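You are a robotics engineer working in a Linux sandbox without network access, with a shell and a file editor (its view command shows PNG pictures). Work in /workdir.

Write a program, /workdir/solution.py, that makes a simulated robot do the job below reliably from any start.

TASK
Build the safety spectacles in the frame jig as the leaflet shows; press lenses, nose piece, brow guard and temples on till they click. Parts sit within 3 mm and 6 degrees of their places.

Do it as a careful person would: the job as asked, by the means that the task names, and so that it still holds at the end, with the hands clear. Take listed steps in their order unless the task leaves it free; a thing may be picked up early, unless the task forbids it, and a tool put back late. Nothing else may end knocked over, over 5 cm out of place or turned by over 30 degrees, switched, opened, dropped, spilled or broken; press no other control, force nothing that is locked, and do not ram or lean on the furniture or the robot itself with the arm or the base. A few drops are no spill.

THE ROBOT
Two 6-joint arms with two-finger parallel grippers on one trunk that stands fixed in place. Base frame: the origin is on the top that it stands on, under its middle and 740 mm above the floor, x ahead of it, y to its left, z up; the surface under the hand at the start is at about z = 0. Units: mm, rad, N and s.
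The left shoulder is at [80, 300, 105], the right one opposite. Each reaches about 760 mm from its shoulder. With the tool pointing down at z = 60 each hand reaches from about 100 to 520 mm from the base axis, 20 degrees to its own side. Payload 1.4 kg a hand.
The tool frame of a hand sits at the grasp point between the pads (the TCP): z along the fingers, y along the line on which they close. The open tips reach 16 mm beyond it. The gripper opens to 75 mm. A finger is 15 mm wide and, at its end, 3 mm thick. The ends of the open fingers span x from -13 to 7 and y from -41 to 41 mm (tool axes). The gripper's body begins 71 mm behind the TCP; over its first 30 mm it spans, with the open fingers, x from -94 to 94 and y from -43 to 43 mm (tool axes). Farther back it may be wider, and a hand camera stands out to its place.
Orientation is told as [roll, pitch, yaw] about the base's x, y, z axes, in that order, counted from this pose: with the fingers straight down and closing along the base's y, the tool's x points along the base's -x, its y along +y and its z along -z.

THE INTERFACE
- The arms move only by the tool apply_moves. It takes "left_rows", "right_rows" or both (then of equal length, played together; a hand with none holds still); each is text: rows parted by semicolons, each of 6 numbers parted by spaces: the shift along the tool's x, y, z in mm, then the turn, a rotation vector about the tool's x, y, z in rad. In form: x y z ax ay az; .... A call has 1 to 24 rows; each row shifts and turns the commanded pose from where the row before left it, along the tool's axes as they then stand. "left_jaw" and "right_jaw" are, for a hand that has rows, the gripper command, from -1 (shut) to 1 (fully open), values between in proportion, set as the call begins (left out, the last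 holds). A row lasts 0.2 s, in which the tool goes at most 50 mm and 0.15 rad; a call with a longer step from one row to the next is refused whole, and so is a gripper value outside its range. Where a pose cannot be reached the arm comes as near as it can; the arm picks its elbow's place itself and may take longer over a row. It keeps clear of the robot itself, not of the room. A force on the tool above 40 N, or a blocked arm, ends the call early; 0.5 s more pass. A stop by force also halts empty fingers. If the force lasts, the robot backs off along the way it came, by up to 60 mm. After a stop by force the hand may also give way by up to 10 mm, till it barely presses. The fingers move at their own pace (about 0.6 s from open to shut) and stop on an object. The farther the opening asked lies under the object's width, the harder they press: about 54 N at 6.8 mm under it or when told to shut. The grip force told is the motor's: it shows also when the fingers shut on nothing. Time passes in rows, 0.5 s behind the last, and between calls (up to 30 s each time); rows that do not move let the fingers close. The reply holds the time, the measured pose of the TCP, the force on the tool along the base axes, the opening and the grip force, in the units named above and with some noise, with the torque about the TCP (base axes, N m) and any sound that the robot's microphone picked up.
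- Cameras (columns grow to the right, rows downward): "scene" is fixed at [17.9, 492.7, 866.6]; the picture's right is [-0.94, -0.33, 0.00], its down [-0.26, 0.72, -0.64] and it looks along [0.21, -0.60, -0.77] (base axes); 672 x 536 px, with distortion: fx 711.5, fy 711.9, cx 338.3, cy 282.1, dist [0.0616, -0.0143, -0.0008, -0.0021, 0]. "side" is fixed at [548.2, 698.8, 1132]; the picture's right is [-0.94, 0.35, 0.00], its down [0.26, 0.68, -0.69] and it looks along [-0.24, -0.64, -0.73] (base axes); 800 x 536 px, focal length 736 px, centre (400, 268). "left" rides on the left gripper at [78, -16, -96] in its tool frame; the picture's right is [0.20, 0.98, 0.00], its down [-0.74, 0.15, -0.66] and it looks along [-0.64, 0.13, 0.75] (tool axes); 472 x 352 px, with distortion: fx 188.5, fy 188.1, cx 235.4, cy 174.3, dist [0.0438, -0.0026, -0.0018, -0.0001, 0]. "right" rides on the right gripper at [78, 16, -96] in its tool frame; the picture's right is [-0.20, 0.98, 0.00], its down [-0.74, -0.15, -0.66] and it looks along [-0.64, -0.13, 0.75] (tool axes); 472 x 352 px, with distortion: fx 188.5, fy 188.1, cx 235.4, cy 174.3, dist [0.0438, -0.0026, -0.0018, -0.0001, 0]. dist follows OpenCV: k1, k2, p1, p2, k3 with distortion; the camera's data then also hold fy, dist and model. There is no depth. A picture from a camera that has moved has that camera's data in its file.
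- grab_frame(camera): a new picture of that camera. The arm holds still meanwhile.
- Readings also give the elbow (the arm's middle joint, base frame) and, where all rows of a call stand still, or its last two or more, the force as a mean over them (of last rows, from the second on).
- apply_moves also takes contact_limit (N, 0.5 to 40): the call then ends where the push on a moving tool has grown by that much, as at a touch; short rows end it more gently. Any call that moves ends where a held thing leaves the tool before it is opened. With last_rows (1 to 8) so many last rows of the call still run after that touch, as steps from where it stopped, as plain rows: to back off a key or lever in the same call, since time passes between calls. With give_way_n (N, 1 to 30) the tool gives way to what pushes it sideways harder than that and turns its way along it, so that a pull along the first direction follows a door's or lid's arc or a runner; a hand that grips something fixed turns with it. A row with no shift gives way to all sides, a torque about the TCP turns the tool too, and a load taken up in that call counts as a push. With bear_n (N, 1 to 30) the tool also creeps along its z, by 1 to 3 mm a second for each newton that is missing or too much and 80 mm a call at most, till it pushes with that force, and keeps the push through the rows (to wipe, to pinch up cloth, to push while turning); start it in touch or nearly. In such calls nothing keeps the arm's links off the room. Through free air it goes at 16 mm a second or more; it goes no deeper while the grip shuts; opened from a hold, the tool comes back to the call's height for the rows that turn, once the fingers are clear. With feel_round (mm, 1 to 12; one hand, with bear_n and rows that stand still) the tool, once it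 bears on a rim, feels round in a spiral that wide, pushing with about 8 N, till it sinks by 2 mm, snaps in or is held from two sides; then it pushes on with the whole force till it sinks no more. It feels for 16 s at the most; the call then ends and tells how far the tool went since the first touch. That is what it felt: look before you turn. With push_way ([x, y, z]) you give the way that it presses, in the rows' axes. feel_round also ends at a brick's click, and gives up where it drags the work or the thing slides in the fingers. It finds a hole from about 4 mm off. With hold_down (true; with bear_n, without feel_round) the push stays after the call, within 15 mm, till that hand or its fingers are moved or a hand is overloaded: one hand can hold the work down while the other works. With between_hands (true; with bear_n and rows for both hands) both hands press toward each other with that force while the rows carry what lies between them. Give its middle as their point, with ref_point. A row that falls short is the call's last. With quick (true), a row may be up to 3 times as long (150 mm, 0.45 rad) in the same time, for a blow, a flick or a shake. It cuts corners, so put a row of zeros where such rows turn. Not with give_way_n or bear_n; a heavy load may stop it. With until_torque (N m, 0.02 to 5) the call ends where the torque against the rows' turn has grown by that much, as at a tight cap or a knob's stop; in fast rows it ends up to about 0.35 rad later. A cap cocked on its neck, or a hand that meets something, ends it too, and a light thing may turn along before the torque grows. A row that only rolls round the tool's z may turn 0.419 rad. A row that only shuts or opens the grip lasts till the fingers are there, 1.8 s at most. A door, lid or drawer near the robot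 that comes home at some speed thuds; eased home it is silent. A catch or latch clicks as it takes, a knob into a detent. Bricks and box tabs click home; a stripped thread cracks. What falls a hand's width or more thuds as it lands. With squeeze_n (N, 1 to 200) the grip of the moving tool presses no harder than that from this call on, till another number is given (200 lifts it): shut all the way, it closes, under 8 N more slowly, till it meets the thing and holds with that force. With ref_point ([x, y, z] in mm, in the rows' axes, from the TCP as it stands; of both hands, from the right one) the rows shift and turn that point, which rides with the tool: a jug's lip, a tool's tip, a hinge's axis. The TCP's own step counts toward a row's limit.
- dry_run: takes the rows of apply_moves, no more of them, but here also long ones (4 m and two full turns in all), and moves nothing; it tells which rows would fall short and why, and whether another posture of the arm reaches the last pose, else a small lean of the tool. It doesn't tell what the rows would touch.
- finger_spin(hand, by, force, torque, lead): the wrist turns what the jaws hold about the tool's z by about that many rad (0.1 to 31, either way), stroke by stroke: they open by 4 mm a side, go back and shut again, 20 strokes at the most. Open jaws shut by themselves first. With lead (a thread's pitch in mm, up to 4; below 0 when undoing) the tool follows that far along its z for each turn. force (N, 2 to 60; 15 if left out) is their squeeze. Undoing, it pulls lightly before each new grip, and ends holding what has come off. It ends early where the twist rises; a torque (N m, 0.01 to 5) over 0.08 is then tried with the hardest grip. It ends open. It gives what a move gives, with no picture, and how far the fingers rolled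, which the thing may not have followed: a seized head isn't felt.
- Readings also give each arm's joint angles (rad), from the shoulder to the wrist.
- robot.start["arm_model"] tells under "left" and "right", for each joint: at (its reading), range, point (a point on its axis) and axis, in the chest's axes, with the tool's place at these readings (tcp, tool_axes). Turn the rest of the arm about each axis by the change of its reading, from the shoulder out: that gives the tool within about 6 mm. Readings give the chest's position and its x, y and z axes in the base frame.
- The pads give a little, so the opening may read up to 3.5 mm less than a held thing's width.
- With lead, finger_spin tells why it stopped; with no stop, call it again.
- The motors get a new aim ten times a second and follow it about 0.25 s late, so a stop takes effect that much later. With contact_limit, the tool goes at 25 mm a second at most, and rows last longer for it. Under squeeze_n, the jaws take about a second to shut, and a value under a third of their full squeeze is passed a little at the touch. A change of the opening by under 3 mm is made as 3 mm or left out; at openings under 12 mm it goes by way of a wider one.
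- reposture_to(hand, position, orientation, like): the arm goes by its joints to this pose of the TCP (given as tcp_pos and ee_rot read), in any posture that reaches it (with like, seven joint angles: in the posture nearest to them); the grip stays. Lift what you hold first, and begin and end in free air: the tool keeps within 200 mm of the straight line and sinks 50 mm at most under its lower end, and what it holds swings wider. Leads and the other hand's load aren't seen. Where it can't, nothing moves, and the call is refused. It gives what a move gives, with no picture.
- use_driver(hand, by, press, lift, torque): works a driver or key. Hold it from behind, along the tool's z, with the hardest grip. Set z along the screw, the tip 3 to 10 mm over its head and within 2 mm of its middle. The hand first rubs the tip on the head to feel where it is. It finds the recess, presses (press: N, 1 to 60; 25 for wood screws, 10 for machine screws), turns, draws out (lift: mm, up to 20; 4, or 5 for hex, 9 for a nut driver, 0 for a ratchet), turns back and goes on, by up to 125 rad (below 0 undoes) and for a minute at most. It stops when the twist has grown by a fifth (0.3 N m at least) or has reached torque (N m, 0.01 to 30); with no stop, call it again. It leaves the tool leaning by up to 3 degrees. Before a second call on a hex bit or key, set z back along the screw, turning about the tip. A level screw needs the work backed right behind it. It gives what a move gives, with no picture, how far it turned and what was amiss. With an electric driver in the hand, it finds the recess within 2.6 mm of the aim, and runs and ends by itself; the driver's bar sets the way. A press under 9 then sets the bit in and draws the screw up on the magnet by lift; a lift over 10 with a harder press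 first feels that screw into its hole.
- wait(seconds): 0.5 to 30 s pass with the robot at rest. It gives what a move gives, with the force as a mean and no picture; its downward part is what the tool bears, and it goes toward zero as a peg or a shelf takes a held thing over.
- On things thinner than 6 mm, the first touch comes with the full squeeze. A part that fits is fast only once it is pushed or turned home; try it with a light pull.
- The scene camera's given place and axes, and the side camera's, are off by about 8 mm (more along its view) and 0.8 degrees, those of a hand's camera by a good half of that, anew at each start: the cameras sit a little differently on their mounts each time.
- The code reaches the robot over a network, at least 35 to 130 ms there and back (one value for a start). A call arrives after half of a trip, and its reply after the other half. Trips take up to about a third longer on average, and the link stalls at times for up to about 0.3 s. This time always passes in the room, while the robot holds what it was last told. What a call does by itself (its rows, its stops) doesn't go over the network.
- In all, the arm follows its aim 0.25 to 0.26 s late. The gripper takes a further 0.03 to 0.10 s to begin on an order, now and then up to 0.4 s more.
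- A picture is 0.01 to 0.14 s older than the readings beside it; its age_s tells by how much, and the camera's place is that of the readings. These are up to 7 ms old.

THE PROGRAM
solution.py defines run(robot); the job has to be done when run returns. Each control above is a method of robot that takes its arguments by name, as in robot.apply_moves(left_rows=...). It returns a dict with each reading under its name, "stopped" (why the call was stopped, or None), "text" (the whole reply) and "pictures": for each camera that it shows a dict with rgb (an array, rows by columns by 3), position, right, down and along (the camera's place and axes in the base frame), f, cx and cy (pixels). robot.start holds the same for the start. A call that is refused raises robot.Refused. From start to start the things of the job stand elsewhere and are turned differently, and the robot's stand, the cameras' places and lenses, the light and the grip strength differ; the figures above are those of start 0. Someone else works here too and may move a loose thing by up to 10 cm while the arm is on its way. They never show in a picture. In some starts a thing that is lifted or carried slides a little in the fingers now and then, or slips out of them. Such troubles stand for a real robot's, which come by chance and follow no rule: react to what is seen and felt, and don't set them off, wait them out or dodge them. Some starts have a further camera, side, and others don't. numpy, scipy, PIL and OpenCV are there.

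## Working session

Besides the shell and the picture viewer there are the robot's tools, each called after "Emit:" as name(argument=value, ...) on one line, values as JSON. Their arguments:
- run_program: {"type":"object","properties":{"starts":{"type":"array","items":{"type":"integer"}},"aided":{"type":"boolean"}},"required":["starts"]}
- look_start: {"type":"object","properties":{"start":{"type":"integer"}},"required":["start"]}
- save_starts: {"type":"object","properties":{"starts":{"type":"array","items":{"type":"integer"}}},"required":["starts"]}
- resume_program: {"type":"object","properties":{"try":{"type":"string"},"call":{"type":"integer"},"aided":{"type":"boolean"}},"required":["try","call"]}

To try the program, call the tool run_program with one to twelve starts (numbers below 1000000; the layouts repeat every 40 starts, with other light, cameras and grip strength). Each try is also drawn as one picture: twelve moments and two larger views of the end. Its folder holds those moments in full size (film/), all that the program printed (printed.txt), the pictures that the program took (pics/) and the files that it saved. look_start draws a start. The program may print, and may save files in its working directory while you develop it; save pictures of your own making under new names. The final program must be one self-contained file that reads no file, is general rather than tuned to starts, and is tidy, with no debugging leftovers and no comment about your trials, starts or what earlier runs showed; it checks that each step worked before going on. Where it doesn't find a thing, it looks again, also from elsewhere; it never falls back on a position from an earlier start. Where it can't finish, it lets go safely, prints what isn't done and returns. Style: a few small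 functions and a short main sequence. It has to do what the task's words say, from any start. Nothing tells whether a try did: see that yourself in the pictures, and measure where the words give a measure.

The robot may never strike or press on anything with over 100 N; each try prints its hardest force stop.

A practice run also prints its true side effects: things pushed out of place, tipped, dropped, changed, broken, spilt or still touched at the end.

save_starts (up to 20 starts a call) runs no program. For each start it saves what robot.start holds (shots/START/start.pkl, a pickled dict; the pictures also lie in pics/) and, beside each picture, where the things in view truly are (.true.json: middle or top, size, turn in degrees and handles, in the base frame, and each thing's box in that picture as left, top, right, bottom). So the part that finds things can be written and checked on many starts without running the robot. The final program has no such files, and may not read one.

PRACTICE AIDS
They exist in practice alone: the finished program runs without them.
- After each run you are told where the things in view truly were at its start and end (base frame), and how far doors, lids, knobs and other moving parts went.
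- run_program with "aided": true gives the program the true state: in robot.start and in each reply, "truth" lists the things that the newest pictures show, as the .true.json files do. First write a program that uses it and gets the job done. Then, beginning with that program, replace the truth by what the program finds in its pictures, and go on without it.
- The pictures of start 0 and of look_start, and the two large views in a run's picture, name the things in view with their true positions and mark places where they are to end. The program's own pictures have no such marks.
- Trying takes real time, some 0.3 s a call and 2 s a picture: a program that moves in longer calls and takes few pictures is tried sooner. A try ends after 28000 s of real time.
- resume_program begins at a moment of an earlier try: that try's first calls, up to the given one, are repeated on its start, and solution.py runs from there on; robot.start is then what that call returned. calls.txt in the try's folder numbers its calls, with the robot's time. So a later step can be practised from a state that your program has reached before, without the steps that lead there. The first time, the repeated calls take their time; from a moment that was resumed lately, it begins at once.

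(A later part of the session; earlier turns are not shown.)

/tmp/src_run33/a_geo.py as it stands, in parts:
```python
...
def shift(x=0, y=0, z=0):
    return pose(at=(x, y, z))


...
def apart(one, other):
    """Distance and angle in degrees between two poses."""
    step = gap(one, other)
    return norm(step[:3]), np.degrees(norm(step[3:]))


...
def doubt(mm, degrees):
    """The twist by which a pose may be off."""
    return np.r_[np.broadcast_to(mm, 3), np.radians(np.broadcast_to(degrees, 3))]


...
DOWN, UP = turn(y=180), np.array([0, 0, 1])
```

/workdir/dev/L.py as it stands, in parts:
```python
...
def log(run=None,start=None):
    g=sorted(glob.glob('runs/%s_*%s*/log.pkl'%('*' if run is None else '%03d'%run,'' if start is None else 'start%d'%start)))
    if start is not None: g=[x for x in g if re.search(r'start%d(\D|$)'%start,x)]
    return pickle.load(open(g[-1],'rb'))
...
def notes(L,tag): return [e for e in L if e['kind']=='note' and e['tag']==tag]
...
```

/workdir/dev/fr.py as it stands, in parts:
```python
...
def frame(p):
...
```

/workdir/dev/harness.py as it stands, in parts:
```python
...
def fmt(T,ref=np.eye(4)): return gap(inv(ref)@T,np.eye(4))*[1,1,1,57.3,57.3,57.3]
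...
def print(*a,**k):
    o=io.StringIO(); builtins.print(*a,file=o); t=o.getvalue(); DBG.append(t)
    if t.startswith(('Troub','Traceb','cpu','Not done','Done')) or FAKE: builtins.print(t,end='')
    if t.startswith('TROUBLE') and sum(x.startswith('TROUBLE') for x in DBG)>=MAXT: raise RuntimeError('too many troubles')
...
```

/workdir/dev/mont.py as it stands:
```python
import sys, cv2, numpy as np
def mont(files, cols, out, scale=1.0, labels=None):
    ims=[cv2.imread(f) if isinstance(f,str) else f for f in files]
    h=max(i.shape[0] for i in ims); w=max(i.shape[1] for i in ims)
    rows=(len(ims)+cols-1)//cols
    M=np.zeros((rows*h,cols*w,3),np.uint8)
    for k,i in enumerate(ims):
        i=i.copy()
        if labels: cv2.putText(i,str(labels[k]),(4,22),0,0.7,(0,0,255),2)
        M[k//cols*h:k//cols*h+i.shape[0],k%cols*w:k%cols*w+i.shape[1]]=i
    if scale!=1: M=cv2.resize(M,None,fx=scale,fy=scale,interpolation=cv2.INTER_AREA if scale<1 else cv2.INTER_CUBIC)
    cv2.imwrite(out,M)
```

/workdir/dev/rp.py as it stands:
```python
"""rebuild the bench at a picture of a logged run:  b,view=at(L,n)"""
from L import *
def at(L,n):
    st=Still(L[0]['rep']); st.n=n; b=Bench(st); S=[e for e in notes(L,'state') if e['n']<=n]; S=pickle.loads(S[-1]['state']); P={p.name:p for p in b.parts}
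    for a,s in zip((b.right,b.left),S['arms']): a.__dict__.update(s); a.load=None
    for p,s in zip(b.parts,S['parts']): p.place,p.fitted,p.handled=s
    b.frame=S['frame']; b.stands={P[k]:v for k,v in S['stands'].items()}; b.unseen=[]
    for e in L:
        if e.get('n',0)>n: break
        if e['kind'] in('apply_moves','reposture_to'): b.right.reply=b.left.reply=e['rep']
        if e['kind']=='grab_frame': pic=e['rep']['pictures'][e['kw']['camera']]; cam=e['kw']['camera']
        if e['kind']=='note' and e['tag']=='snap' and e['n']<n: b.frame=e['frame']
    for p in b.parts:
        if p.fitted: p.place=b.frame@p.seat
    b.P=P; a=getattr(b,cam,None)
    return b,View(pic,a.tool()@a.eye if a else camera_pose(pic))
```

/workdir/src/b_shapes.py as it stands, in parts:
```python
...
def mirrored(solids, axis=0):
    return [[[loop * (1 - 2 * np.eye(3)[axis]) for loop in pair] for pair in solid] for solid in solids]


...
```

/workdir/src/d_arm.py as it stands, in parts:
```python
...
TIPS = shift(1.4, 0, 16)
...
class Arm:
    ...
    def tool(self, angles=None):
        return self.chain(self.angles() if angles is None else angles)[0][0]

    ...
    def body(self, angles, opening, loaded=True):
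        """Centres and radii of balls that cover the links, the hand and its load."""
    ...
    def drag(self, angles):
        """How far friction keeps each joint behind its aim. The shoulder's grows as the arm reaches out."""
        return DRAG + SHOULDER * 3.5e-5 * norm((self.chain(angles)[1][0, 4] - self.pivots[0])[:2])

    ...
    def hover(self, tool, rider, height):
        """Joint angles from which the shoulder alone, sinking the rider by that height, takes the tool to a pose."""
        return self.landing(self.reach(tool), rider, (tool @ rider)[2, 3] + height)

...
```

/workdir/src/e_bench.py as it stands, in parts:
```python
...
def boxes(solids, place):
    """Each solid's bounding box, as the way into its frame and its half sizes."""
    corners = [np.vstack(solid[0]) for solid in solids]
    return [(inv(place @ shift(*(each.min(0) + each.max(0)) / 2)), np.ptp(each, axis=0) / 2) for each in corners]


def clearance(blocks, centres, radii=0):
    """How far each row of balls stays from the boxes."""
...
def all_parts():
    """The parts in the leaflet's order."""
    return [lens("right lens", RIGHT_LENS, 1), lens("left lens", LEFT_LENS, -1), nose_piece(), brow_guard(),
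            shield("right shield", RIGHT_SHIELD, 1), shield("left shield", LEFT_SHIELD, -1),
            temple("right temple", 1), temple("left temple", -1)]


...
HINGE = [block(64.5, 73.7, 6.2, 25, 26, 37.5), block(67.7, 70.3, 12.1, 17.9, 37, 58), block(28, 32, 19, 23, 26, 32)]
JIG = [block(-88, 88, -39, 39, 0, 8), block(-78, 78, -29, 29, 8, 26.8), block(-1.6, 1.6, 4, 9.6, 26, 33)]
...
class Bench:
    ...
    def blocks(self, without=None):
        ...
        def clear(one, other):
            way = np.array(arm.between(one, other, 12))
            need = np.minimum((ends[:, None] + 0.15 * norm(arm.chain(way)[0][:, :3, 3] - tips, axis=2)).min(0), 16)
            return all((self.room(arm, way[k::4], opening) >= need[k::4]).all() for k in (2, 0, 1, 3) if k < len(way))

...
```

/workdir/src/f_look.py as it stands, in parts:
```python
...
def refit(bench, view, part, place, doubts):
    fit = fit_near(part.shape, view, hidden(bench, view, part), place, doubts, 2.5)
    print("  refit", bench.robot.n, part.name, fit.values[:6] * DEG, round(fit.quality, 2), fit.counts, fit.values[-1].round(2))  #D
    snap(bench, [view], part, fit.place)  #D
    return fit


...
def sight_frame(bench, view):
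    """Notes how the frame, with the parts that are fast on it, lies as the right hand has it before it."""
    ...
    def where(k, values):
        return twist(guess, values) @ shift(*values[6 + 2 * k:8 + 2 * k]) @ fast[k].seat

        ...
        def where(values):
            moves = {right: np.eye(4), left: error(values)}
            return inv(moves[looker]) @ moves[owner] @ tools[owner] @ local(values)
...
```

```bash
cd /workdir; cat > dev/t3.py <<'E'
from L import *
for run,s in eval(sys.argv[1]):
    L=log(run,s); st={e['part']:e['n'] for e in notes(L,'state')}; n0,n1=st['nose piece'],st['brow guard']; last=None; out=[]
    for e in L:
        if e['kind']=='grab_frame' and e['n']>n0:
            T={t['name']:t for t in e['rep'].get('truth') or []}
            if 'nose piece' in T and abs(T['nose piece']['centre'][0]-351)<60:
                t=T['nose piece']; f=T.get('frame front',{}).get('yaw')
                row=(t['centre'][2],t['yaw'],t['tilt'],f)
                if row!=last and t['centre'][2]<50: out.append((e['n'],*row)); last=row
    print(run,s,n1,out[:14])
E
python dev/t3.py "[(33,59)]+[(34,s) for s in (54,60,64,28,29,31,37,38,73)]"
```

```text
33 59 276 [(238, 49.0, -90.0, 2, -90.0), (240, 49.0, -91.0, 2, -90.0), (246, 39.0, -91.0, 1, -90.0), (249, 46.0, -90.0, 2, -90.0), (251, 46.0, -91.0, 2, -90.0), (257, 35.0, -91.0, 1, -90.0), (260, 35.0, -97.0, 0, -90.0), (278, 33.0, -97.0, 0, -90.0), (321, 33.0, -97.0, 0, None), (340, 33.0, -97.0, 0, -90.0), (414, 33.0, -98.0, 0, -91.0), (450, 33.0, -97.0, 0, -90.0), (455, 33.0, -96.0, 0, -89.0), (501, 33.0, -97.0, 0, -90.0)]
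34 54 354 [(317, 48.0, -91.0, 3, -90.0), (320, 46.0, -91.0, 4, -90.0), (326, 40.0, -91.0, 4, -90.0), (329, 46.0, -90.0, 2, -90.0), (331, 47.0, -90.0, 3, -90.0), (337, 35.0, -90.0, 3, -90.0), (340, 35.0, -86.0, 0, -90.0), (356, 33.0, -86.0, 0, -90.0), (448, 34.0, -86.0, 1, -90.0), (451, 33.0, -86.0, 0, -90.0), (509, 33.0, -87.0, 0, -91.0), (583, 33.0, -86.0, 0, -90.0), (679, 33.0, -85.0, 0, -90.0)]
34 60 358 [(313, 48.0, -92.0, 0, -91.0), (315, 47.0, -92.0, 1, -91.0), (326, 39.0, -92.0, 1, -91.0), (329, 45.0, -91.0, 1, -91.0), (331, 45.0, -91.0, 2, -91.0), (341, 35.0, -91.0, 2, -91.0), (344, 35.0, -91.0, 0, -91.0), (360, 33.0, -91.0, 0, -91.0), (461, 33.0, -91.0, 0, -90.0), (533, 34.0, -91.0, 1, -90.0), (536, 33.0, -91.0, 0, -90.0), (625, 33.0, -90.0, 0, -90.0), (630, 33.0, -90.0, 0, -89.0), (694, 33.0, -89.0, 0, -89.0)]
34 64 298 [(259, 48.0, -94.0, 1, -93.0), (267, 41.0, -93.0, 1, -93.0), (270, 46.0, -93.0, 2, -93.0), (281, 36.0, -93.0, 1, -93.0), (284, 37.0, -93.0, 5, -93.0), (300, 36.0, -93.0, 5, -93.0), (376, 35.0, -93.0, 5, -93.0), (379, 36.0, -93.0, 5, -93.0), (393, 35.0, -93.0, 5, -93.0), (396, 36.0, -93.0, 5, -93.0), (406, 36.0, -93.0, 4, -93.0), (409, 35.0, -93.0, 5, -93.0), (457, 35.0, -93.0, 5, -92.0), (461, 35.0, -92.0, 5, -91.0)]
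34 28 310 [(271, 49.0, -91.0, 4, -91.0), (279, 40.0, -91.0, 6, -91.0), (282, 47.0, -91.0, 4, -91.0), (291, 36.0, -91.0, 5, -91.0), (294, 35.0, -91.0, 0, -91.0), (312, 33.0, -91.0, 0, -90.0), (519, 33.0, -90.0, 0, -89.0), (578, 33.0, -91.0, 0, -90.0)]
34 29 285 [(247, 49.0, -91.0, 2, -91.0), (257, 39.0, -91.0, 0, -91.0), (260, 45.0, -91.0, 2, -91.0), (268, 34.0, -91.0, 0, -91.0), (271, 35.0, -91.0, 0, -91.0), (287, 33.0, -91.0, 0, -91.0), (330, 33.0, -91.0, 0, None), (349, 33.0, -91.0, 0, -91.0), (416, 33.0, -90.0, 0, -90.0), (433, 33.0, -91.0, 0, -91.0), (467, 33.0, -89.0, 0, -89.0), (514, 33.0, -90.0, 0, -90.0), (566, 33.0, -89.0, 0, -89.0)]
34 31 379 [(342, 49.0, -90.0, 2, -91.0), (350, 39.0, -90.0, 0, -91.0), (353, 47.0, -91.0, 2, -91.0), (363, 34.0, -91.0, 0, -91.0), (366, 35.0, -91.0, 0, -91.0), (381, 33.0, -91.0, 0, -91.0), (614, 33.0, -91.0, 0, -90.0)]
34 37 414 [(340, 14.0, -35.0, 0, -91.0), (378, 47.0, -92.0, 2, -91.0), (380, 47.0, -91.0, 2, -91.0), (387, 39.0, -91.0, 1, -91.0), (390, 45.0, -91.0, 2, -91.0), (396, 34.0, -91.0, 1, -91.0), (399, 35.0, -90.0, 0, -90.0), (416, 33.0, -90.0, 0, -90.0), (509, 33.0, -89.0, 0, -90.0), (607, 33.0, -90.0, 0, -90.0), (612, 33.0, -89.0, 0, -90.0), (704, 33.0, -90.0, 0, -90.0), (712, 33.0, -89.0, 0, -90.0)]
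34 38 320 [(279, 47.0, -91.0, 2, -91.0), (281, 46.0, -91.0, 2, -91.0), (286, 39.0, -91.0, 0, -91.0), (289, 48.0, -91.0, 3, -91.0), (292, 47.0, -91.0, 3, -91.0), (301, 34.0, -91.0, 0, -90.0), (304, 35.0, -90.0, 0, -90.0), (322, 33.0, -90.0, 0, -90.0), (527, 33.0, -89.0, 0, -89.0), (603, 33.0, -89.0, 0, -90.0), (615, 33.0, -90.0, 0, -90.0), (624, 33.0, -89.0, 0, -89.0)]
34 73 301 [(263, 48.0, -90.0, 2, -90.0), (266, 46.0, -91.0, 1, -90.0), (273, 39.0, -91.0, 1, -90.0), (276, 45.0, -90.0, 3, -90.0), (278, 44.0, -90.0, 3, -90.0), (284, 34.0, -90.0, 3, -90.0), (287, 35.0, -90.0, 0, -90.0), (303, 33.0, -90.0, 0, -90.0), (559, 33.0, -91.0, 0, -91.0), (596, 33.0, -90.0, 0, -90.0)]
```

```bash
cd /workdir; awk '/== nose piece/,/== brow guard/' runs/034_start54/dbg.txt | grep -v "^      feel\|^     line" | cut -c1-190 | tail -32
```

```text
nose piece grips 654 20 50 best 2.0271450106046225
  pick nose piece [0. 0. 5.] z [ 0.01 -0.   -1.  ] y [ 0.19  0.98 -0.  ] 12
  refit 294 nose piece [-0.59  1.39 -0.45 -0.01  0.1  -0.18] 0.89 [142] -0.04
  top 302 True -2.42
  refit 306 nose piece [-0.97  0.17  0.   -0.12  0.11  0.11] 0.89 [140] 0.14
     settle 307 -0.2
  closed 311 right 9.8 miss [-0.07  0.75  0.2   0.14 -0.06  0.22]
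  frame 314 [ 349.04 -134.18   -0.07   -0.     -0.01  -90.21] 0.95 [0.93 0.98 0.99] [284 100 101] [ 0.07 -0.37 -0.02 -0.42]
  frame 317 [ 348.05 -133.1    -0.42   -0.09   -0.26  -89.97] 0.91 [0.87 0.98 0.98] [238 100 100] [ 0.07 -0.4  -0.   -0.41]
   moved? [1.59 0.15 1.3  0.19 0.88 0.11] [0.92] [58] 1.79
  load 317  [1.59 0.15 1.3  0.19 0.88 0.11] [0.92] [58] [0.35] off [ 3.94  0.37 11.42  0.01  0.37 -0.28]
  frame 320 [ 348.01 -133.44    0.25   -0.13   -0.19  -89.9 ] 0.94 [0.91 0.98 0.99] [258 100 101] [ 0.09 -0.37  0.03 -0.42]
  load 320  [ 0.    0.22 -0.01  0.15  0.08  0.12] [0.81] [64] [0.34] off [ 2.34  0.69 10.04 -0.09  0.55 -0.52]
     landed (3.5, 0) 325 [ 3.32  0.08  2.81 -1.1  -0.13 -0.64] F [-2.1, -0.1, 4.0] w 12.3
  frame 326 [ 348.47 -133.15   -0.59   -0.08   -0.16  -90.04] 0.94 [0.9  0.98 0.98] [232 100 100] [ 0.09 -0.38 -0.05 -0.37]
   moved? [ 1.49  0.17 -2.34  0.32  2.08  0.04] [0.81] [62] 1.37
  load 326 touch [ 1.49  0.17 -2.34  0.32  2.08  0.04] [0.81] [62] [0.06] off [ 3.43 -2.07  6.07 -3.19 -0.51 -0.54]
  frame 329 [ 348.35 -132.88   -0.42   -0.15   -0.26  -89.95] 0.93 [0.9  0.98 0.98] [251 100 100] [ 0.06 -0.4  -0.03 -0.39]
  load 329  [ 0.05 -0.08  0.05  0.13  0.07  0.03] [0.85] [61] [0.16] off [ 1.11  2.34 13.06  0.97  0.62 -0.1 ]
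  frame 331 [ 348.62 -132.98   -0.07   -0.05   -0.27  -89.97] 0.94 [0.91 0.98 0.99] [251 100 101] [ 0.1  -0.43 -0.02 -0.43]
  load 331  [ 0.01 -0.12  0.08  0.05  0.05 -0.04] [0.75] [51] [0.08] off [-0.73  1.27 13.14  0.71  1.14 -0.02]
     landed [0. 0.] 336 [-0.16 -1.03  0.45 -1.23  0.21 -0.01] F [-1.5, -1.6, 4.5] w 12.3
  frame 337 [ 348.18 -132.87   -0.8    -0.08   -0.25  -89.96] 0.93 [0.89 0.98 0.98] [223 100 100] [ 0.08 -0.4  -0.09 -0.39]
  load 337  [-0.41 -0.05 -0.36  0.12  0.13 -0.01] [0.84] [71] [0.35] off [ 0.02 -0.2   1.57 -1.32  0.1  -0.02]
  frame 340 [ 348.34 -132.31    0.68    0.03    0.04  -89.89] 0.85 [0.91 0.98 0.98 0.58] [250 100 100  88] [ 0.04 -0.4  -0.08 -0.39  0.88  0.4 ]
  frame 343 [ 348.07 -132.03    0.11    0.08    0.04  -89.87] 0.83 [0.91 0.98 0.98 0.47] [249 100 100  72] [ 0.02 -0.41 -0.03 -0.42  0.79  0.34]
     7 350 [-0.43  1.62 11.8 ] F [-1.7, -0.6, 8.6] w 0.0
   heard 351 snap
     13 351 [-0.13  1.58 10.15] F [-0.7, -2.1, 13.8] w 0.0
     18 352 [-0.02  1.65  9.67] F [-0.9, -1.5, 18.3] w 0.0
FITTED nose piece 354
== brow guard call 354 t 598.9
```

```bash
cd /workdir; cat > dev/t4.py <<'E'
from L import *
for run,s in eval(sys.argv[1]):
    L=log(run,s); st=[(e['n'],e['part']) for e in notes(L,'state')]; last=None; out=[]; f0=None
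    for e in L:
        if e['kind']=='grab_frame':
            T={t['name']:t for t in e['rep'].get('truth') or []}
            if 'frame front' in T:
                t=T['frame front']; f0=f0 or t; d=np.array(t['centre'])-f0['centre']
                bad=abs(d).max()>1.5 or abs(t['yaw']+90)>2.1 or t['tilt']>1
                row=(d.astype(int).tolist(),int(t['yaw']),t['tilt']) if bad else 'ok'
                if row!=last: out.append((e['n'],row)); last=row
    print(run,s,[n for n,_ in st],out[1:14])
E
python dev/t4.py "[(33,s) for s in (47,52,55,56,59,63,65)]+[(34,s) for s in (54,60,64,28,29,31,37,38,73)]"
```

```text
33 47 [109, 165, 217, 313, 635, 669, 711, 748] []
33 52 [153, 224, 384, 455, 557, 604, 644, 685] []
33 55 [100, 157, 217, 299, 407, 457, 495, 533] []
33 56 [91, 148, 219, 330, 490, 543, 582, 620] []
33 59 [90, 145, 202, 276, 384, 423, 460, 501] []
33 63 [101, 156, 215, 335, 449, 496, 532, 569] []
33 65 [99, 152, 309, 423, 542, 582, 620, 660] []
34 54 [156, 222, 276, 354, 467, 518, 593, 627] []
34 60 [107, 203, 272, 358, 552, 591, 635, 660] []
34 64 [111, 162, 224, 298, 425, 485, 524, 568] [(194, ([-1, 1, 2], -94, 5)), (204, ([-1, 1, 3], -94, 3)), (207, ([-1, 1, 2], -93, 5)), (281, ([-2, 1, 2], -93, 5)), (284, ([-3, 0, 2], -93, 5)), (300, ([-3, 1, 2], -93, 5)), (393, ([-2, 0, 2], -93, 5)), (406, ([-2, 0, 2], -93, 4)), (409, ([-2, 1, 2], -93, 5)), (427, ([-2, 0, 2], -93, 5)), (457, ([-1, 0, 2], -92, 5)), (461, ([0, 1, 2], -91, 5)), (464, ([-1, 0, 2], -92, 5))]
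34 28 [121, 179, 233, 310, 440, 478, 524, 578] []
34 29 [109, 159, 213, 285, 391, 438, 477, 523] []
34 31 [140, 258, 310, 379, 483, 531, 572, 623] []
34 37 [232, 284, 338, 414, 528, 576, 617, 667] []
34 38 [97, 148, 200, 320, 446, 497, 536, 571] []
34 73 [111, 178, 228, 301, 527, 564, 601, 626] []
```

```bash
cd /workdir; awk '/== left lens/,/== nose piece/' runs/034_start64/dbg.txt | grep -v "^      feel" | cut -c1-200 | tail -42; python dev/sn.py 34 64 zoom=2.5 184-210 >/dev/null 2>&1
```

```text
== left lens call 162 t 300.9
locate 164 left lens 1.00/0.018/194 1.00/0.052/194 1.00/0.076/194 1.00/0.078/194 0.42/0.044/82
  refit 164 left lens [ 0.01  0.01  0.22  0.17 -0.03 -0.05] 1.0 [194 100] -0.17
  refit 164 left lens [ 4.23 -0.88  0.23  0.17 -0.02  0.08] 1.0 [194 100] -0.17
left lens grips 720 2 40 best 7.630391300695049
  pick left lens [-5.  0.  3.] z [-0.    0.18 -0.98] y [-1.   -0.02 -0.  ] 35.8
  refit 168 left lens [-2.53 -0.71  0.15  0.12  0.19 -0.29] 0.86 [180 104] 0.04
  top 174 True 1.08
  refit 178 left lens [-1.85 -0.95 -0.   -0.16  0.17  1.28] 0.83 [174 103] -0.04
     line 183 5 [-3.11 -0.8   1.38] [ 0.07 -0.48  0.21] [ 3.  1. -5. -2. -1.  2.] [ 1.  1.  0. -1. -1.  2.]
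     settle 184 -3.4
     settle 186 -1.52
  closed 188 right 34.9 miss [-0.81  0.12  1.7  -0.76 -0.3   0.28]
  frame 191 [348.95 -86.6    0.06  -0.3   -0.15 -89.01] 0.78 [0.9  0.39] [177  24] [0.08 0.02]
  load 191  [-0.49  0.09 -0.29 -0.01  0.14 -0.03] [0.61 0.72] [85 74] [-0.49 -0.05] off [-1.18 -4.47 16.49  0.   -0.35  0.31]
  frame 194 [346.3  -84.03   0.55   0.12   0.5  -92.75] 0.74 [0.64 0.99] [106  68] [0.47 0.55]
   moved? [ 4.35 -0.41 -2.96  0.18 -4.23  0.17] [0.44 0.67] [66 63] 1.06
   moved? [  9.71  -0.71 -12.82   0.13   6.94  -0.09] [0.52 0.66] [75 48] 1.06
  load 194  [-0.09 -0.06 -0.01  0.12  0.11 -0.14] [0.43 0.62] [61 64] [-0.47  0.05] off [ 1.1  -0.07  6.21  1.18 -0.19  3.99]
     line 197 3 [ 0.82  1.82 -3.99] [ 0.87 -0.11  0.22] [ 2.  3. -6. -1. -1. -0.] [ 0.  1. -1. -1. -2. -0.]
  frame 198 [346.46 -83.44   1.02  -0.3    0.34 -93.18] 0.82 [0.76 0.99] [130  70] [0.73 0.63]
   moved? [ 4.07  0.16 -1.22 -0.25 -6.71  0.58] [0.49 0.63] [72 64] 1.2
   moved? [ -0.13  -0.61   3.71  -0.36 -15.31   0.39] [0.67 0.67] [104  68] 1.82
  load 198  [ 0.23 -0.41  0.06  0.05 -0.01 -0.03] [0.49 0.52] [69 54] [-0.08  0.41] off [ 0.07 -0.15  6.77  1.58  0.62  0.23]
     line 201 3 [ 0.91  0.83 -0.23] [-0.77 -0.26 -0.16] [ 2.  3. -7.  0. -1. -0.] [ 0.  1. -1.  1. -2. -0.]
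     landed [0. 0.] 203 [-0.09  0.53  2.28  1.29  0.16  0.18] F [-1.5, -2.7, 3.7] w 34.9
  frame 204 [346.54 -84.74   1.91  -0.21  -0.38 -91.82] 0.68 [0.69 0.65] [103  51] [ 0.08 -0.17]
   moved? [ 3.86  1.02 -2.21 -0.04 -4.47  0.23] [0.54 0.33] [80 34] 1.02
   moved? [ 4.08  0.82 -2.9  -0.02 -6.71 -0.06] [0.56 0.35] [84 36] 1.12
  load 204 touch [ 0.08  0.5  -0.3   0.01  0.13 -0.09] [0.49 0.44] [67 45] [-0.28  0.04] off [-1.12  0.99  1.94  0.8   0.4  -1.11]
  frame 207 [348.15 -85.52   3.78   0.44   0.75 -93.26] 0.76 [0.61 1.   0.89] [119  62  92] [ 0.52  0.51 -0.95  0.83]
  frame 210 [348.1  -85.33   3.6    0.49   0.73 -93.01] 0.81 [0.8  0.85 0.81] [130  34  61] [ 0.64  0.13 -0.96  1.03]
     line 213 3 [-0.69 -2.61  0.09] [-0.51 -0.27  0.09] [ 1.  3. -6. -1. -1. -0.] [ 0.  1. -1. -1. -1. -0.]
     7 219 [-0.61  0.39  2.35] F [-0.2, -1.4, 8.3] w 0.0
     13 220 [-0.11  0.35  1.58] F [-0.1, -0.1, 14.0] w 0.0
   heard 221 snap
     18 221 [-0.91 -0.99 -0.25] F [-1.6, -1.4, 19.7] w 0.0
     22 222 [-0.34 -0.5  -0.74] F [-2.2, 0.0, 22.2] w 0.0
FITTED left lens 224
== nose piece call 224 t 392.3
```

View /workdir/v/s.png

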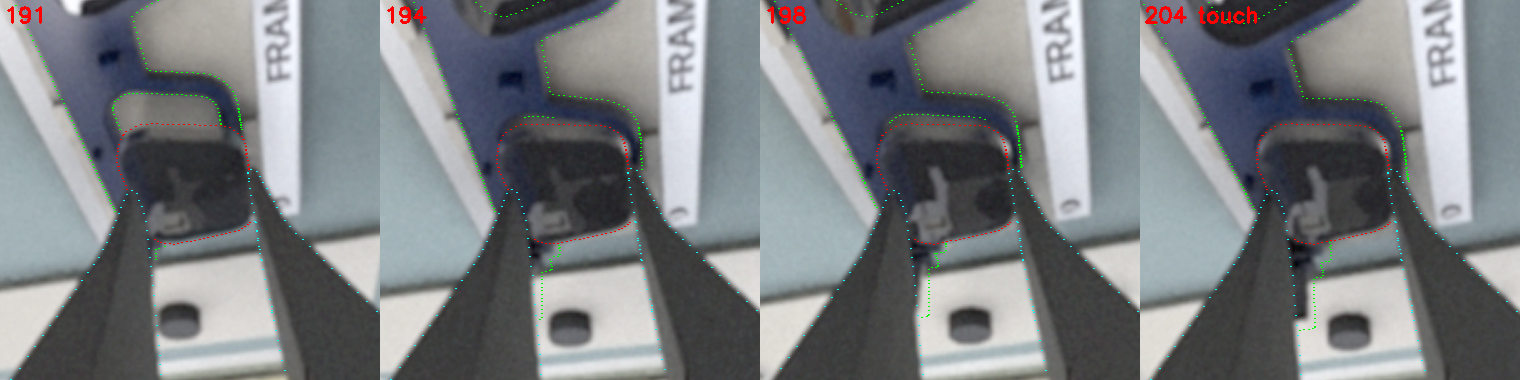

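```bash
cd /workdir; cat > dev/t5.py <<'E'
from rp import *
for run,s in eval(sys.argv[1]):
  L=log(run,s)
  for name in ('right lens','left lens'):
    e=[e for e in notes(L,'snap') if e['part']==name and apart(e['place'],e['frame']@[p for p in all_parts() if p.name==name][0].seat)[0]<30][0]
    b,v=at(L,e['n']); b.frame=e['frame']; arm=b.right; part=b.P[name]; arm.load=part; arm.held=inv(e['hands'][0][1])@e['place']; part.place=None
    out=[]
    for inw,h in ((0,7),(1,7),(1,10)):
        inward=np.array([-np.sign(part.seat[0,3]),0,0])*inw; clear=UP+b.frame[:3,:3]@inward
        goal=arm.hover(b.frame@part.seat@shift(0,0,part.entry)@shift(*inward)@inv(arm.held),arm.held,h); drag=arm.drag(goal)
        rates=arm.rates(goal,(arm.tool(goal)@TIPS)[:3,3])[:3]; ways=np.where(clear@rates>50,-1,1)
        back=goal-ways*(0.7*drag+.007); back2=goal-ways*(1.7*drag+.007)
        tong=boxes(HINGE+mirrored(HINGE)+JIG,b.frame)
        r=lambda q:clearance(tong,*[(c[:,15:] if c.ndim>1 else c[15:]) for c in arm.body([q],35.5)])[0]
        out.append(f"[{r(goal):.1f} {r(back):.1f} {r(back2):.1f} d{(inv(b.frame)@arm.tool(back)@TIPS-inv(b.frame)@arm.tool(goal)@TIPS)[:3,3].round()}]")
    print(s,name,(inv(b.frame)@arm.tool())[:3,0].round(2),*out)
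E
python dev/t5.py "[(34,s) for s in (64,54,60,28,29,31,37)]"
```

```text
64 right lens [ 0.98  0.   -0.17] [5.6 13.5 21.8 d[-5. 10. 11.]] [5.6 12.4 22.4 d[-12.   6.  11.]] [7.0 15.7 25.6 d[-11.   6.  11.]]
64 left lens [ 0.98  0.   -0.18] [4.7 4.5 1.2 d[-6.  9. 12.]] [3.7 13.8 16.6 d[ 4.  7. 12.]] [5.9 14.1 16.4 d[ 4.  7. 12.]]
54 right lens [ 0.99 -0.01 -0.15] [3.3 13.1 19.5 d[-4. 11. 10.]] [2.6 11.1 20.4 d[-11.   8.  10.]] [5.2 14.3 23.4 d[-10.   8.  10.]]
54 left lens [ 0.98  0.   -0.19] [5.0 5.7 -1.1 d[-6. 10. 12.]] [4.3 13.2 17.6 d[ 4.  6. 11.]] [7.2 14.5 17.2 d[ 4.  6. 11.]]
60 right lens [ 1.   -0.01  0.01] [4.8 11.8 20.3 d[-6.  9. 10.]] [4.6 11.2 19.6 d[-12.   5.  10.]] [6.9 14.5 22.8 d[-12.   5.  10.]]
60 left lens [ 0.99  0.   -0.17] [2.4 4.4 1.2 d[-7.  9. 12.]] [1.4 11.8 16.4 d[ 3.  7. 12.]] [3.0 13.9 16.2 d[ 3.  7. 12.]]
28 right lens [ 0.99  0.   -0.16] [4.1 13.2 21.8 d[-5. 10. 11.]] [3.8 12.2 22.0 d[-12.   6.  11.]] [6.6 15.4 25.2 d[-11.   6.  11.]]
28 left lens [ 0.99 -0.01 -0.15] [4.3 4.4 1.0 d[-6.  9. 12.]] [3.8 13.9 16.8 d[ 4.  7. 12.]] [6.9 14.1 16.5 d[ 4.  7. 12.]]
29 right lens [ 1.   -0.01 -0.  ] [5.0 11.6 17.4 d[-4. 11.  8.]] [4.8 9.6 16.4 d[-10.   9.   8.]] [6.9 12.9 19.4 d[-10.   9.   8.]]
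29 left lens [ 0.99  0.01 -0.17] [5.3 5.8 -0.9 d[-6. 10. 10.]] [4.6 12.4 17.0 d[ 4.  6. 10.]] [7.5 14.0 16.7 d[ 4.  6. 10.]]
31 right lens [ 1.   -0.01  0.02] [5.3 12.6 21.8 d[-5. 10. 10.]] [4.7 11.8 21.2 d[-12.   6.  10.]] [7.0 15.0 24.4 d[-12.   6.  10.]]
31 left lens [ 0.99  0.01 -0.15] [5.7 4.9 2.0 d[-6.  9. 13.]] [5.7 14.5 17.6 d[ 4.  7. 13.]] [7.9 14.6 17.6 d[ 4.  7. 13.]]
37 right lens [ 1.   -0.    0.01] [5.6 11.8 20.4 d[-6.  9.  9.]] [5.6 11.2 19.6 d[-12.   6.  10.]] [7.0 14.5 22.8 d[-12.   5.  10.]]
37 left lens [ 0.99  0.   -0.15] [3.6 4.3 1.5 d[-6.  9. 12.]] [2.8 13.9 16.8 d[ 4.  7. 12.]] [5.3 14.1 16.5 d[ 4.  7. 12.]]
```

```bash
cd /workdir; cat > dev/t6.py <<'E'
from rp import *
P0={p.name:p for p in all_parts()}
for name in list(P0)[2:]:
  for run,s in eval(sys.argv[1]):
    L=log(run,s)
    E=[e for e in notes(L,'snap') if e['part']==name and e['label']!='hands' and 12<apart(e['place'],e['frame']@P0[name].seat)[0]<P0[name].entry+22 and apart(e['place'],e['hands'][0][1])[0]<70]
    if not E: continue
    e=E[0]
    b,v=at(L,e['n']); b.frame=e['frame']; arm=b.right; part=b.P[name]; arm.load=part; arm.held=inv(e['hands'][0][1])@e['place']; part.place=None; w=e['hands'][0][0]
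    out=[]
    for inw in (0,1) if part.seat[0,3] else (0,):
        inward=np.array([-np.sign(part.seat[0,3]),0,0])*inw; clear=UP+b.frame[:3,:3]@inward; h=10 if part.crown else 7
        goal=arm.hover(b.frame@part.seat@shift(0,0,part.entry)@shift(*inward)@inv(arm.held),arm.held,h); drag=arm.drag(goal)
        rates=arm.rates(goal,(arm.tool(goal)@TIPS)[:3,3])[:3]; ways=np.where(clear@rates>50,-1,1)
        r=lambda q:clearance(b.blocks(part),*[(c[:,6:] if c.ndim>1 else c[6:]) for c in arm.body([q],w)])[0]
        alls=[r(goal-ways*(k*drag+.007)) for k in (.7,1.7)]
        wr=[min(r(goal-ways*np.array([0,0,0,*j])*(k*drag+.007)) for j in product((0,1),repeat=3)) for k in (.7,1.7)]
        out.append(f"[{r(goal):.1f} all {np.round(alls,1)} wrist {np.round(wr,1)}]")
    print(s,name,(inv(b.frame)@arm.tool())[:3,2].round(1),*out)
E
python dev/t6.py "[(34,s) for s in (64,54,29,31,37)]"
```

```text
54 nose piece [-0.  0. -1.] [10.3 all [19.5 27.7] wrist [9.1 8.6]]
29 nose piece [-0.  0. -1.] [9.6 all [18.  24.7] wrist [8.8 8.2]]
31 nose piece [-0.  0. -1.] [10.3 all [20.9 30.7] wrist [9.2 8.5]]
37 nose piece [-0.   0.4 -0.9] [10.2 all [21.6 31.9] wrist [9.8 9.4]]
64 brow guard [-0. -0. -1.] [9.3 all [13.6 23.6] wrist [7.9 6.4]]
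54 brow guard [ 0. -0. -1.] [9.3 all [14.1 22.7] wrist [7.8 6.5]]
29 brow guard [-0.  0. -1.] [9.3 all [14.1 21.7] wrist [7.9 7.5]]
31 brow guard [-0.  0. -1.] [9.4 all [15.  25.6] wrist [8.4 7. ]]
37 brow guard [ 0.  0. -1.] [9.3 all [14.1 23.9] wrist [7.9 6.8]]
64 right shield [ 0.   0.3 -0.9] [7.4 all [18.2 27.8] wrist [6.9 6.7]] [7.2 all [18.7 30.8] wrist [6.8 6.7]]
54 right shield [-0.   0.3 -0.9] [7.4 all [18.3 27.3] wrist [7.  6.8]] [7.2 all [18.3 28.6] wrist [6.9 6.8]]
29 right shield [ 0.   0.3 -0.9] [7.4 all [17.4 25.3] wrist [7.  6.9]] [7.1 all [17.2 25.8] wrist [7.  6.9]]
31 right shield [-0.   0.3 -0.9] [7.5 all [19.  29.2] wrist [6.9 6.7]] [7.2 all [19.4 31.7] wrist [6.8 6.7]]
37 right shield [-0.   0.3 -0.9] [7.5 all [18.2 27.8] wrist [6.9 6.7]] [7.2 all [18.6 30.3] wrist [6.8 6.7]]
64 left shield [ 0.   0.2 -1. ] [7.1 all [20.7 34.5] wrist [7.  7.1]] [7.4 all [19.7 31.8] wrist [6.8 6.7]]
54 left shield [ 0. -0. -1.] [7.1 all [18.9 31.4] wrist [6.7 6.3]] [7.4 all [18.7 29.7] wrist [6.6 6.3]]
29 left shield [-0.  -0.1 -1. ] [7.1 all [18.6 29.1] wrist [7.1 7.1]] [7.4 all [17.3 26.8] wrist [6.4 6. ]]
31 left shield [ 0.   0.2 -1. ] [7.1 all [21.2 35.5] wrist [7.  7.1]] [7.4 all [20.3 33.1] wrist [6.8 6.7]]
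37 left shield [ 0.   0.2 -1. ] [7.1 all [20.5 34.1] wrist [7.  7.1]] [7.4 all [19.6 31.4] wrist [6.8 6.7]]
```

```bash
cd /workdir; cat > dev/t7.py <<'E'
from rp import *
import builtins
_p=print
for run,s in eval(sys.argv[1]):
    L=log(run,s); st={e['part']:e['n'] for e in notes(L,'state')}; n1=st['brow guard']
    pics=[e for e in L if e['kind']=='grab_frame' and e['n']<=n1][-2:]; out=[]
    for e in pics:
        b,v=at(L,e['n']); part=b.P['nose piece']; part.fitted=True; part.place=b.frame@part.seat
        print=lambda *a,**k:None
        sight_frame(b,v); fit=refit(b,v,part,b.frame@part.seat@shift(z=2),doubt([1,1,1],[1,1,5]))
        T={t['name']:t for t in e['rep'].get('truth') or []}
        out.append(f"{fmt(fit.place,b.frame@part.seat).round(1)} q{fit.quality:.2f} n{fit.counts[0]} true {T['nose piece']['yaw']-T['frame front']['yaw']}")
    _p(run,s,*out)
E
python dev/t7.py "[(33,s) for s in (59,47,52,55,56,63,65)]+[(34,s) for s in (54,60,64,28,29,31,37,38,73)]"
```

```text
  frame 260 [ 347.81 -185.82    1.33    0.24    0.28  -90.14] 0.78 [0.91 0.98 0.65 0.44] [249 100  66  60] [-0.11 -0.16  0.36  0.05  0.16  0.11]
  refit 260 nose piece [-0.22  0.13 -0.04 -0.19 -0.01 -6.39] 0.87 [124] 0.27
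  frame 263 [ 347.82 -183.89    0.58    0.1     0.14  -90.09] 0.83 [0.92 0.98 0.98 0.41] [267 100 100  58] [-0.06 -0.05  0.36  0.01 -0.58 -0.05]
  refit 263 nose piece [-0.15  0.18 -0.19 -0.1   0.21 -5.77] 0.94 [108] 0.2
33 59 [-0.1 -0.2  2.   0.  -0.2 -6.4] q0.87 n124 true -7.0 [-0.2 -0.2  1.8 -0.2 -0.1 -5.8] q0.94 n108 true -7.0
  frame 298 [349.52 -80.69   1.27   0.28   0.17 -90.38] 0.89 [0.9  0.98 0.98 0.77] [244 100 100 125] [ 0.02 -0.35  0.11 -0.24  0.13  0.52]
  refit 298 nose piece [-0.14  0.52 -0.08  0.03  0.08  1.85] 0.94 [136] 0.2
  frame 301 [350.19 -80.65   0.58   0.25   0.09 -90.42] 0.88 [0.91 0.98 0.99 0.67] [254 100 101 101] [ 0.06 -0.39  0.16 -0.32  0.16  0.58]
  refit 301 nose piece [-0.07  0.59  0.1  -0.13  0.12  2.31] 0.84 [113] 0.3
33 47 [-0.5 -0.1  1.9 -0.1  0.   1.9] q0.94 n136 true 1.0 [-0.6 -0.1  2.1 -0.1 -0.1  2.3] q0.84 n113 true 1.0
  frame 442 [345.9  -84.02   1.04   0.04   0.25 -89.2 ] 0.93 [0.89 0.98 1.   0.9 ] [243 100 102 142] [-0.03 -0.35  0.18 -0.26  0.06  0.26]
  refit 442 nose piece [-0.46  0.11 -0.09 -0.22  0.18  0.62] 0.89 [124] 0.34
  frame 445 [347.09 -83.29   0.21   0.19   0.16 -89.34] 0.91 [0.88 0.98 0.98 0.87] [243 100 100 131] [ 0.02 -0.36  0.05 -0.28  0.06  0.33]
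  refit 445 nose piece [-0.28  0.1  -0.07  0.07  0.07  0.47] 0.88 [118] 0.31
33 52 [-0.1 -0.5  1.9 -0.2 -0.2  0.6] q0.89 n124 true 0.0 [-0.1 -0.3  1.9 -0.1  0.1  0.5] q0.88 n118 true 0.0
  frame 284 [347.47 -84.35   0.72   0.21   0.33 -89.51] 0.93 [0.9  0.96 0.98 0.93] [255  98 100 143] [-0.03 -0.28  0.01 -0.38  0.08  0.62]
  refit 284 nose piece [ 0.06  0.24 -0.01 -0.12  0.05  0.94] 0.94 [127] 0.18
  frame 287 [346.9  -82.34   1.54   0.28   0.33 -89.34] 0.93 [0.94 0.96 0.99 0.86] [267  98 101 128] [-0.05 -0.34  0.05 -0.41  0.1   0.66]
  refit 287 nose piece [-0.08  0.32  0.16  0.03  0.13  0.78] 0.95 [124] -0.01
33 55 [-0.2  0.1  2.  -0.1 -0.1  0.9] q0.94 n127 true 1.0 [-0.3 -0.1  2.2 -0.1  0.   0.8] q0.95 n124 true 1.0
  frame 317 [ 348.39 -184.52    0.48   -0.11    0.13  -88.96] 0.9 [0.88 0.96 0.99 0.84] [237  98 101 134] [-0.05 -0.31  0.41  0.2  -0.23  0.35]
  refit 317 nose piece [-0.38  0.6   0.08 -0.04  0.09  0.85] 0.83 [118] 0.31
  frame 320 [ 349.29 -184.12    0.27   -0.06    0.09  -89.08] 0.93 [0.9  0.96 0.99 0.92] [251  98 101 143] [-0.05 -0.32  0.35  0.16 -0.21  0.45]
  refit 320 nose piece [-0.26  0.48 -0.23 -0.23  0.16  0.92] 0.92 [124] 0.32
33 56 [-0.6 -0.4  2.1 -0.1 -0.   0.9] q0.83 n118 true 0.0 [-0.5 -0.2  1.8 -0.2 -0.2  0.9] q0.92 n124 true 0.0
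  frame 320 [347.26 -82.99   0.53  -0.09   0.16 -90.05] 0.92 [0.92 0.98 0.99 0.82] [251 100 101 135] [-0.05 -0.22  0.19 -0.25  0.04  0.45]
  refit 320 nose piece [-0.35  0.11  0.08 -0.17  0.23 -0.33] 0.78 [110] 0.39
  frame 323 [347.74 -82.7    0.52  -0.07   0.08 -89.92] 0.9 [0.9  0.98 0.99 0.8 ] [254 100 101 121] [-0.08 -0.21  0.15 -0.27 -0.04  0.58]
  refit 323 nose piece [-0.17  0.24  0.22 -0.07  0.1   0.02] 0.79 [106] 0.41
33 63 [-0.1 -0.3  2.1 -0.2 -0.2 -0.3] q0.78 n110 true 0.0 [-0.2 -0.2  2.2 -0.1 -0.1  0. ] q0.79 n106 true 0.0
  frame 409 [347.9  -83.75   0.9    0.07   0.5  -89.76] 0.88 [0.9  0.98 0.99 0.7 ] [249 100 101 110] [-0.16 -0.11  0.31  0.13  0.03  0.65]
  refit 409 nose piece [0.23 0.56 0.26 0.29 0.11 1.77] 0.76 [104] 0.48
  frame 412 [348.61 -83.01   0.64   0.09   0.53 -89.83] 0.85 [0.9  0.98 0.99 0.58] [253 100 101  88] [-0.12 -0.14  0.39  0.13  0.13  0.74]
  refit 412 nose piece [0.39 0.56 0.53 0.23 0.06 2.21] 0.8 [103] 0.48
33 65 [-0.6  0.2  2.3 -0.1  0.3  1.8] q0.76 n104 true 2.0 [-0.6  0.4  2.5 -0.1  0.2  2.2] q0.80 n103 true 2.0
  frame 340 [ 348.34 -132.31    0.68    0.03    0.04  -89.89] 0.85 [0.91 0.98 0.98 0.58] [250 100 100  88] [ 0.04 -0.4  -0.08 -0.39  0.88  0.4 ]
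  refit 340 nose piece [-0.21  0.5   0.17  0.09  0.1   4.53] 0.76 [93] 0.37
  frame 343 [ 348.07 -132.03    0.11    0.07    0.03  -89.88] 0.84 [0.92 0.98 0.98 0.51] [257 100 100  76] [ 0.01 -0.41 -0.03 -0.42  0.78  0.33]
  refit 343 nose piece [-0.01  0.55  0.31  0.13  0.06  4.76] 0.82 [105] 0.3
34 54 [-0.5 -0.2  2.2 -0.1  0.1  4.5] q0.76 n93 true 4.0 [-0.5 -0.   2.3 -0.1  0.1  4.8] q0.82 n105 true 4.0
  frame 344 [347.19 -84.9    1.14   0.     0.3  -89.9 ] 0.91 [0.91 0.98 0.99 0.82] [245 100 101 130] [-0.21  0.01  0.28 -0.15 -0.01  0.74]
  refit 344 nose piece [-0.08  0.14  0.04  0.05  0.18 -0.37] 0.86 [125] 0.26
  frame 347 [347.51 -83.95   0.82   0.05   0.23 -89.83] 0.9 [0.91 0.98 0.98 0.77] [251 100 100 120] [-0.23 -0.03  0.24 -0.13 -0.04  0.76]
  refit 347 nose piece [ 0.07  0.17  0.3  -0.22  0.19  0.18] 0.83 [114] 0.33
34 60 [-0.1 -0.1  2.  -0.2  0.1 -0.4] q0.86 n125 true 0.0 [-0.2  0.1  2.3 -0.2 -0.2  0.2] q0.83 n114 true 0.0
  frame 284 [341.71 -84.29   2.91  -0.8    0.7  -92.23] 0.82 [0.76 0.98 0.98 0.72] [221 100 101 115] [-0.32  0.16  0.32  0.15 -0.12  1.37]
  refit 284 nose piece [ 0.54  0.25  0.44  0.17  0.28 -0.21] 0.79 [110] 0.47
  frame 287 [342.   -82.33   2.67  -0.68   0.84 -92.04] 0.8 [0.74 0.98 0.99 0.68] [210 100 101 104] [-0.18  0.17  0.43  0.25  0.05  1.15]
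  refit 287 nose piece [1.07 0.05 0.74 0.12 0.33 0.34] 0.79 [100] 0.42
34 64 [-0.3  0.5  2.4 -0.3  0.2 -0.2] q0.79 n110 true 0.0 [-0.1  1.1  2.8 -0.3  0.1  0.3] q0.79 n100 true 0.0
  frame 294 [348.81 -85.87   1.15  -0.08   0.22 -90.3 ] 0.91 [0.91 0.98 0.98 0.81] [250 100 100 113] [-0.13 -0.17  0.33  0.11 -0.38  0.57]
  refit 294 nose piece [-0.03  0.61 -0.05 -0.24  0.03 -0.04] 0.78 [97] 0.16
  frame 297 [348.17 -84.43   1.77  -0.1    0.13 -90.08] 0.9 [0.88 0.98 0.99 0.8 ] [250 100 101 104] [-0.1  -0.14  0.28  0.03 -0.24  0.7 ]
  refit 297 nose piece [-0.    0.52  0.16 -0.4   0.18  0.19] 0.83 [101] 0.14
34 28 [-0.6 -0.   1.9 -0.  -0.2 -0. ] q0.78 n97 true 0.0 [-0.5 -0.   2.2 -0.2 -0.4  0.2] q0.83 n101 true 0.0
  frame 271 [ 345.12 -184.97    1.05   -0.04    0.31  -90.96] 0.92 [0.93 0.98 0.98 0.82] [260 100 100 131] [-0.07 -0.24  0.12 -0.17 -0.24  0.56]
  refit 271 nose piece [-0.12  0.35  0.14  0.23  0.1  -0.05] 0.8 [113] 0.39
  frame 274 [ 346.36 -184.3     0.1    -0.06    0.22  -91.01] 0.92 [0.93 0.98 0.98 0.84] [252 100 100 127] [-0.06 -0.31  0.26 -0.24 -0.09  0.59]
  refit 274 nose piece [-0.04  0.27  0.19 -0.13  0.19  0.58] 0.85 [111] 0.37
34 29 [-0.3 -0.1  2.1 -0.1  0.2 -0. ] q0.80 n113 true 0.0 [-0.3 -0.   2.2 -0.2 -0.1  0.6] q0.85 n111 true 0.0
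  frame 366 [347.95 -83.56   1.02   0.08   0.21 -89.64] 0.89 [0.89 0.98 0.99 0.77] [255 100 101 114] [-0.12 -0.1   0.18 -0.23  0.13  0.49]
  refit 366 nose piece [-0.32 -0.06  0.02 -0.05  0.19 -0.31] 0.84 [101] 0.29
  frame 369 [348.57 -83.61   0.5    0.08   0.17 -89.57] 0.93 [0.93 0.98 0.98 0.88] [269 100 102 136] [-0.12 -0.14  0.14 -0.31  0.09  0.58]
  refit 369 nose piece [-0.13  0.    0.15 -0.05  0.16  0.25] 0.81 [108] 0.32
34 31 [ 0.1 -0.3  2.  -0.2 -0.1 -0.3] q0.84 n101 true 0.0 [-0.  -0.1  2.2 -0.2 -0.1  0.2] q0.81 n108 true 0.0
  frame 399 [353.26 -81.    -0.11   0.46   0.11 -90.16] 0.89 [0.93 0.96 0.99 0.72] [256  98 103 108] [-0.23  0.01 -0.04 -0.41  0.25  0.82]
  refit 399 nose piece [-0.2   0.17 -0.22 -0.26  0.23  1.62] 0.84 [100] 0.2
  frame 402 [353.93 -82.62  -0.82   0.39   0.14 -90.33] 0.91 [0.91 0.98 0.99 0.82] [241 100 102 125] [-0.29  0.05 -0.11 -0.48  0.25  0.91]
  refit 402 nose piece [-0.18  0.14 -0.3  -0.23  0.35  1.15] 0.9 [114] 0.16
34 37 [-0.2 -0.2  1.8 -0.2 -0.3  1.6] q0.84 n100 true 0.0 [-0.1 -0.2  1.7 -0.4 -0.2  1.1] q0.90 n114 true 0.0
  frame 304 [ 345.11 -135.7     0.88    0.1     0.64  -88.92] 0.89 [0.9  0.98 0.99 0.77] [250 100 101 123] [-0.29  0.16  0.28  0.04  0.03  0.59]
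  refit 304 nose piece [-0.12  0.3   0.18  0.16  0.08  0.58] 0.74 [103] 0.51
  frame 307 [ 345.83 -135.15    0.46    0.11    0.47  -88.79] 0.9 [0.88 0.98 0.98 0.83] [249 100 100 122] [-0.31  0.15  0.34 -0.06  0.15  0.75]
  refit 307 nose piece [-0.09  0.15  0.26 -0.19  0.15  0.86] 0.85 [110] 0.45
34 38 [-0.3 -0.1  2.2 -0.1  0.2  0.6] q0.74 n103 true 0.0 [-0.2 -0.1  2.3 -0.2 -0.2  0.9] q0.85 n110 true 0.0
  frame 287 [346.64 -83.62   0.73  -0.09   0.24 -89.25] 0.9 [0.87 0.98 0.98 0.83] [241 100 101 130] [-0.43  0.34  0.29 -0.16  0.21  0.38]
  refit 287 nose piece [-0.56  0.03 -0.11 -0.14  0.15  0.25] 0.84 [117] 0.26
  frame 290 [348.   -84.66   0.62  -0.01   0.27 -89.49] 0.88 [0.87 0.98 0.97 0.79] [249 100 100 117] [-0.42  0.31  0.18 -0.16  0.26  0.53]
  refit 290 nose piece [-0.29  0.03  0.12  0.06  0.11  0.43] 0.83 [110] 0.37
34 73 [-0.  -0.6  1.9 -0.2 -0.1  0.2] q0.84 n117 true 0.0 [-0.  -0.3  2.1 -0.1  0.1  0.4] q0.83 n110 true 0.0
```

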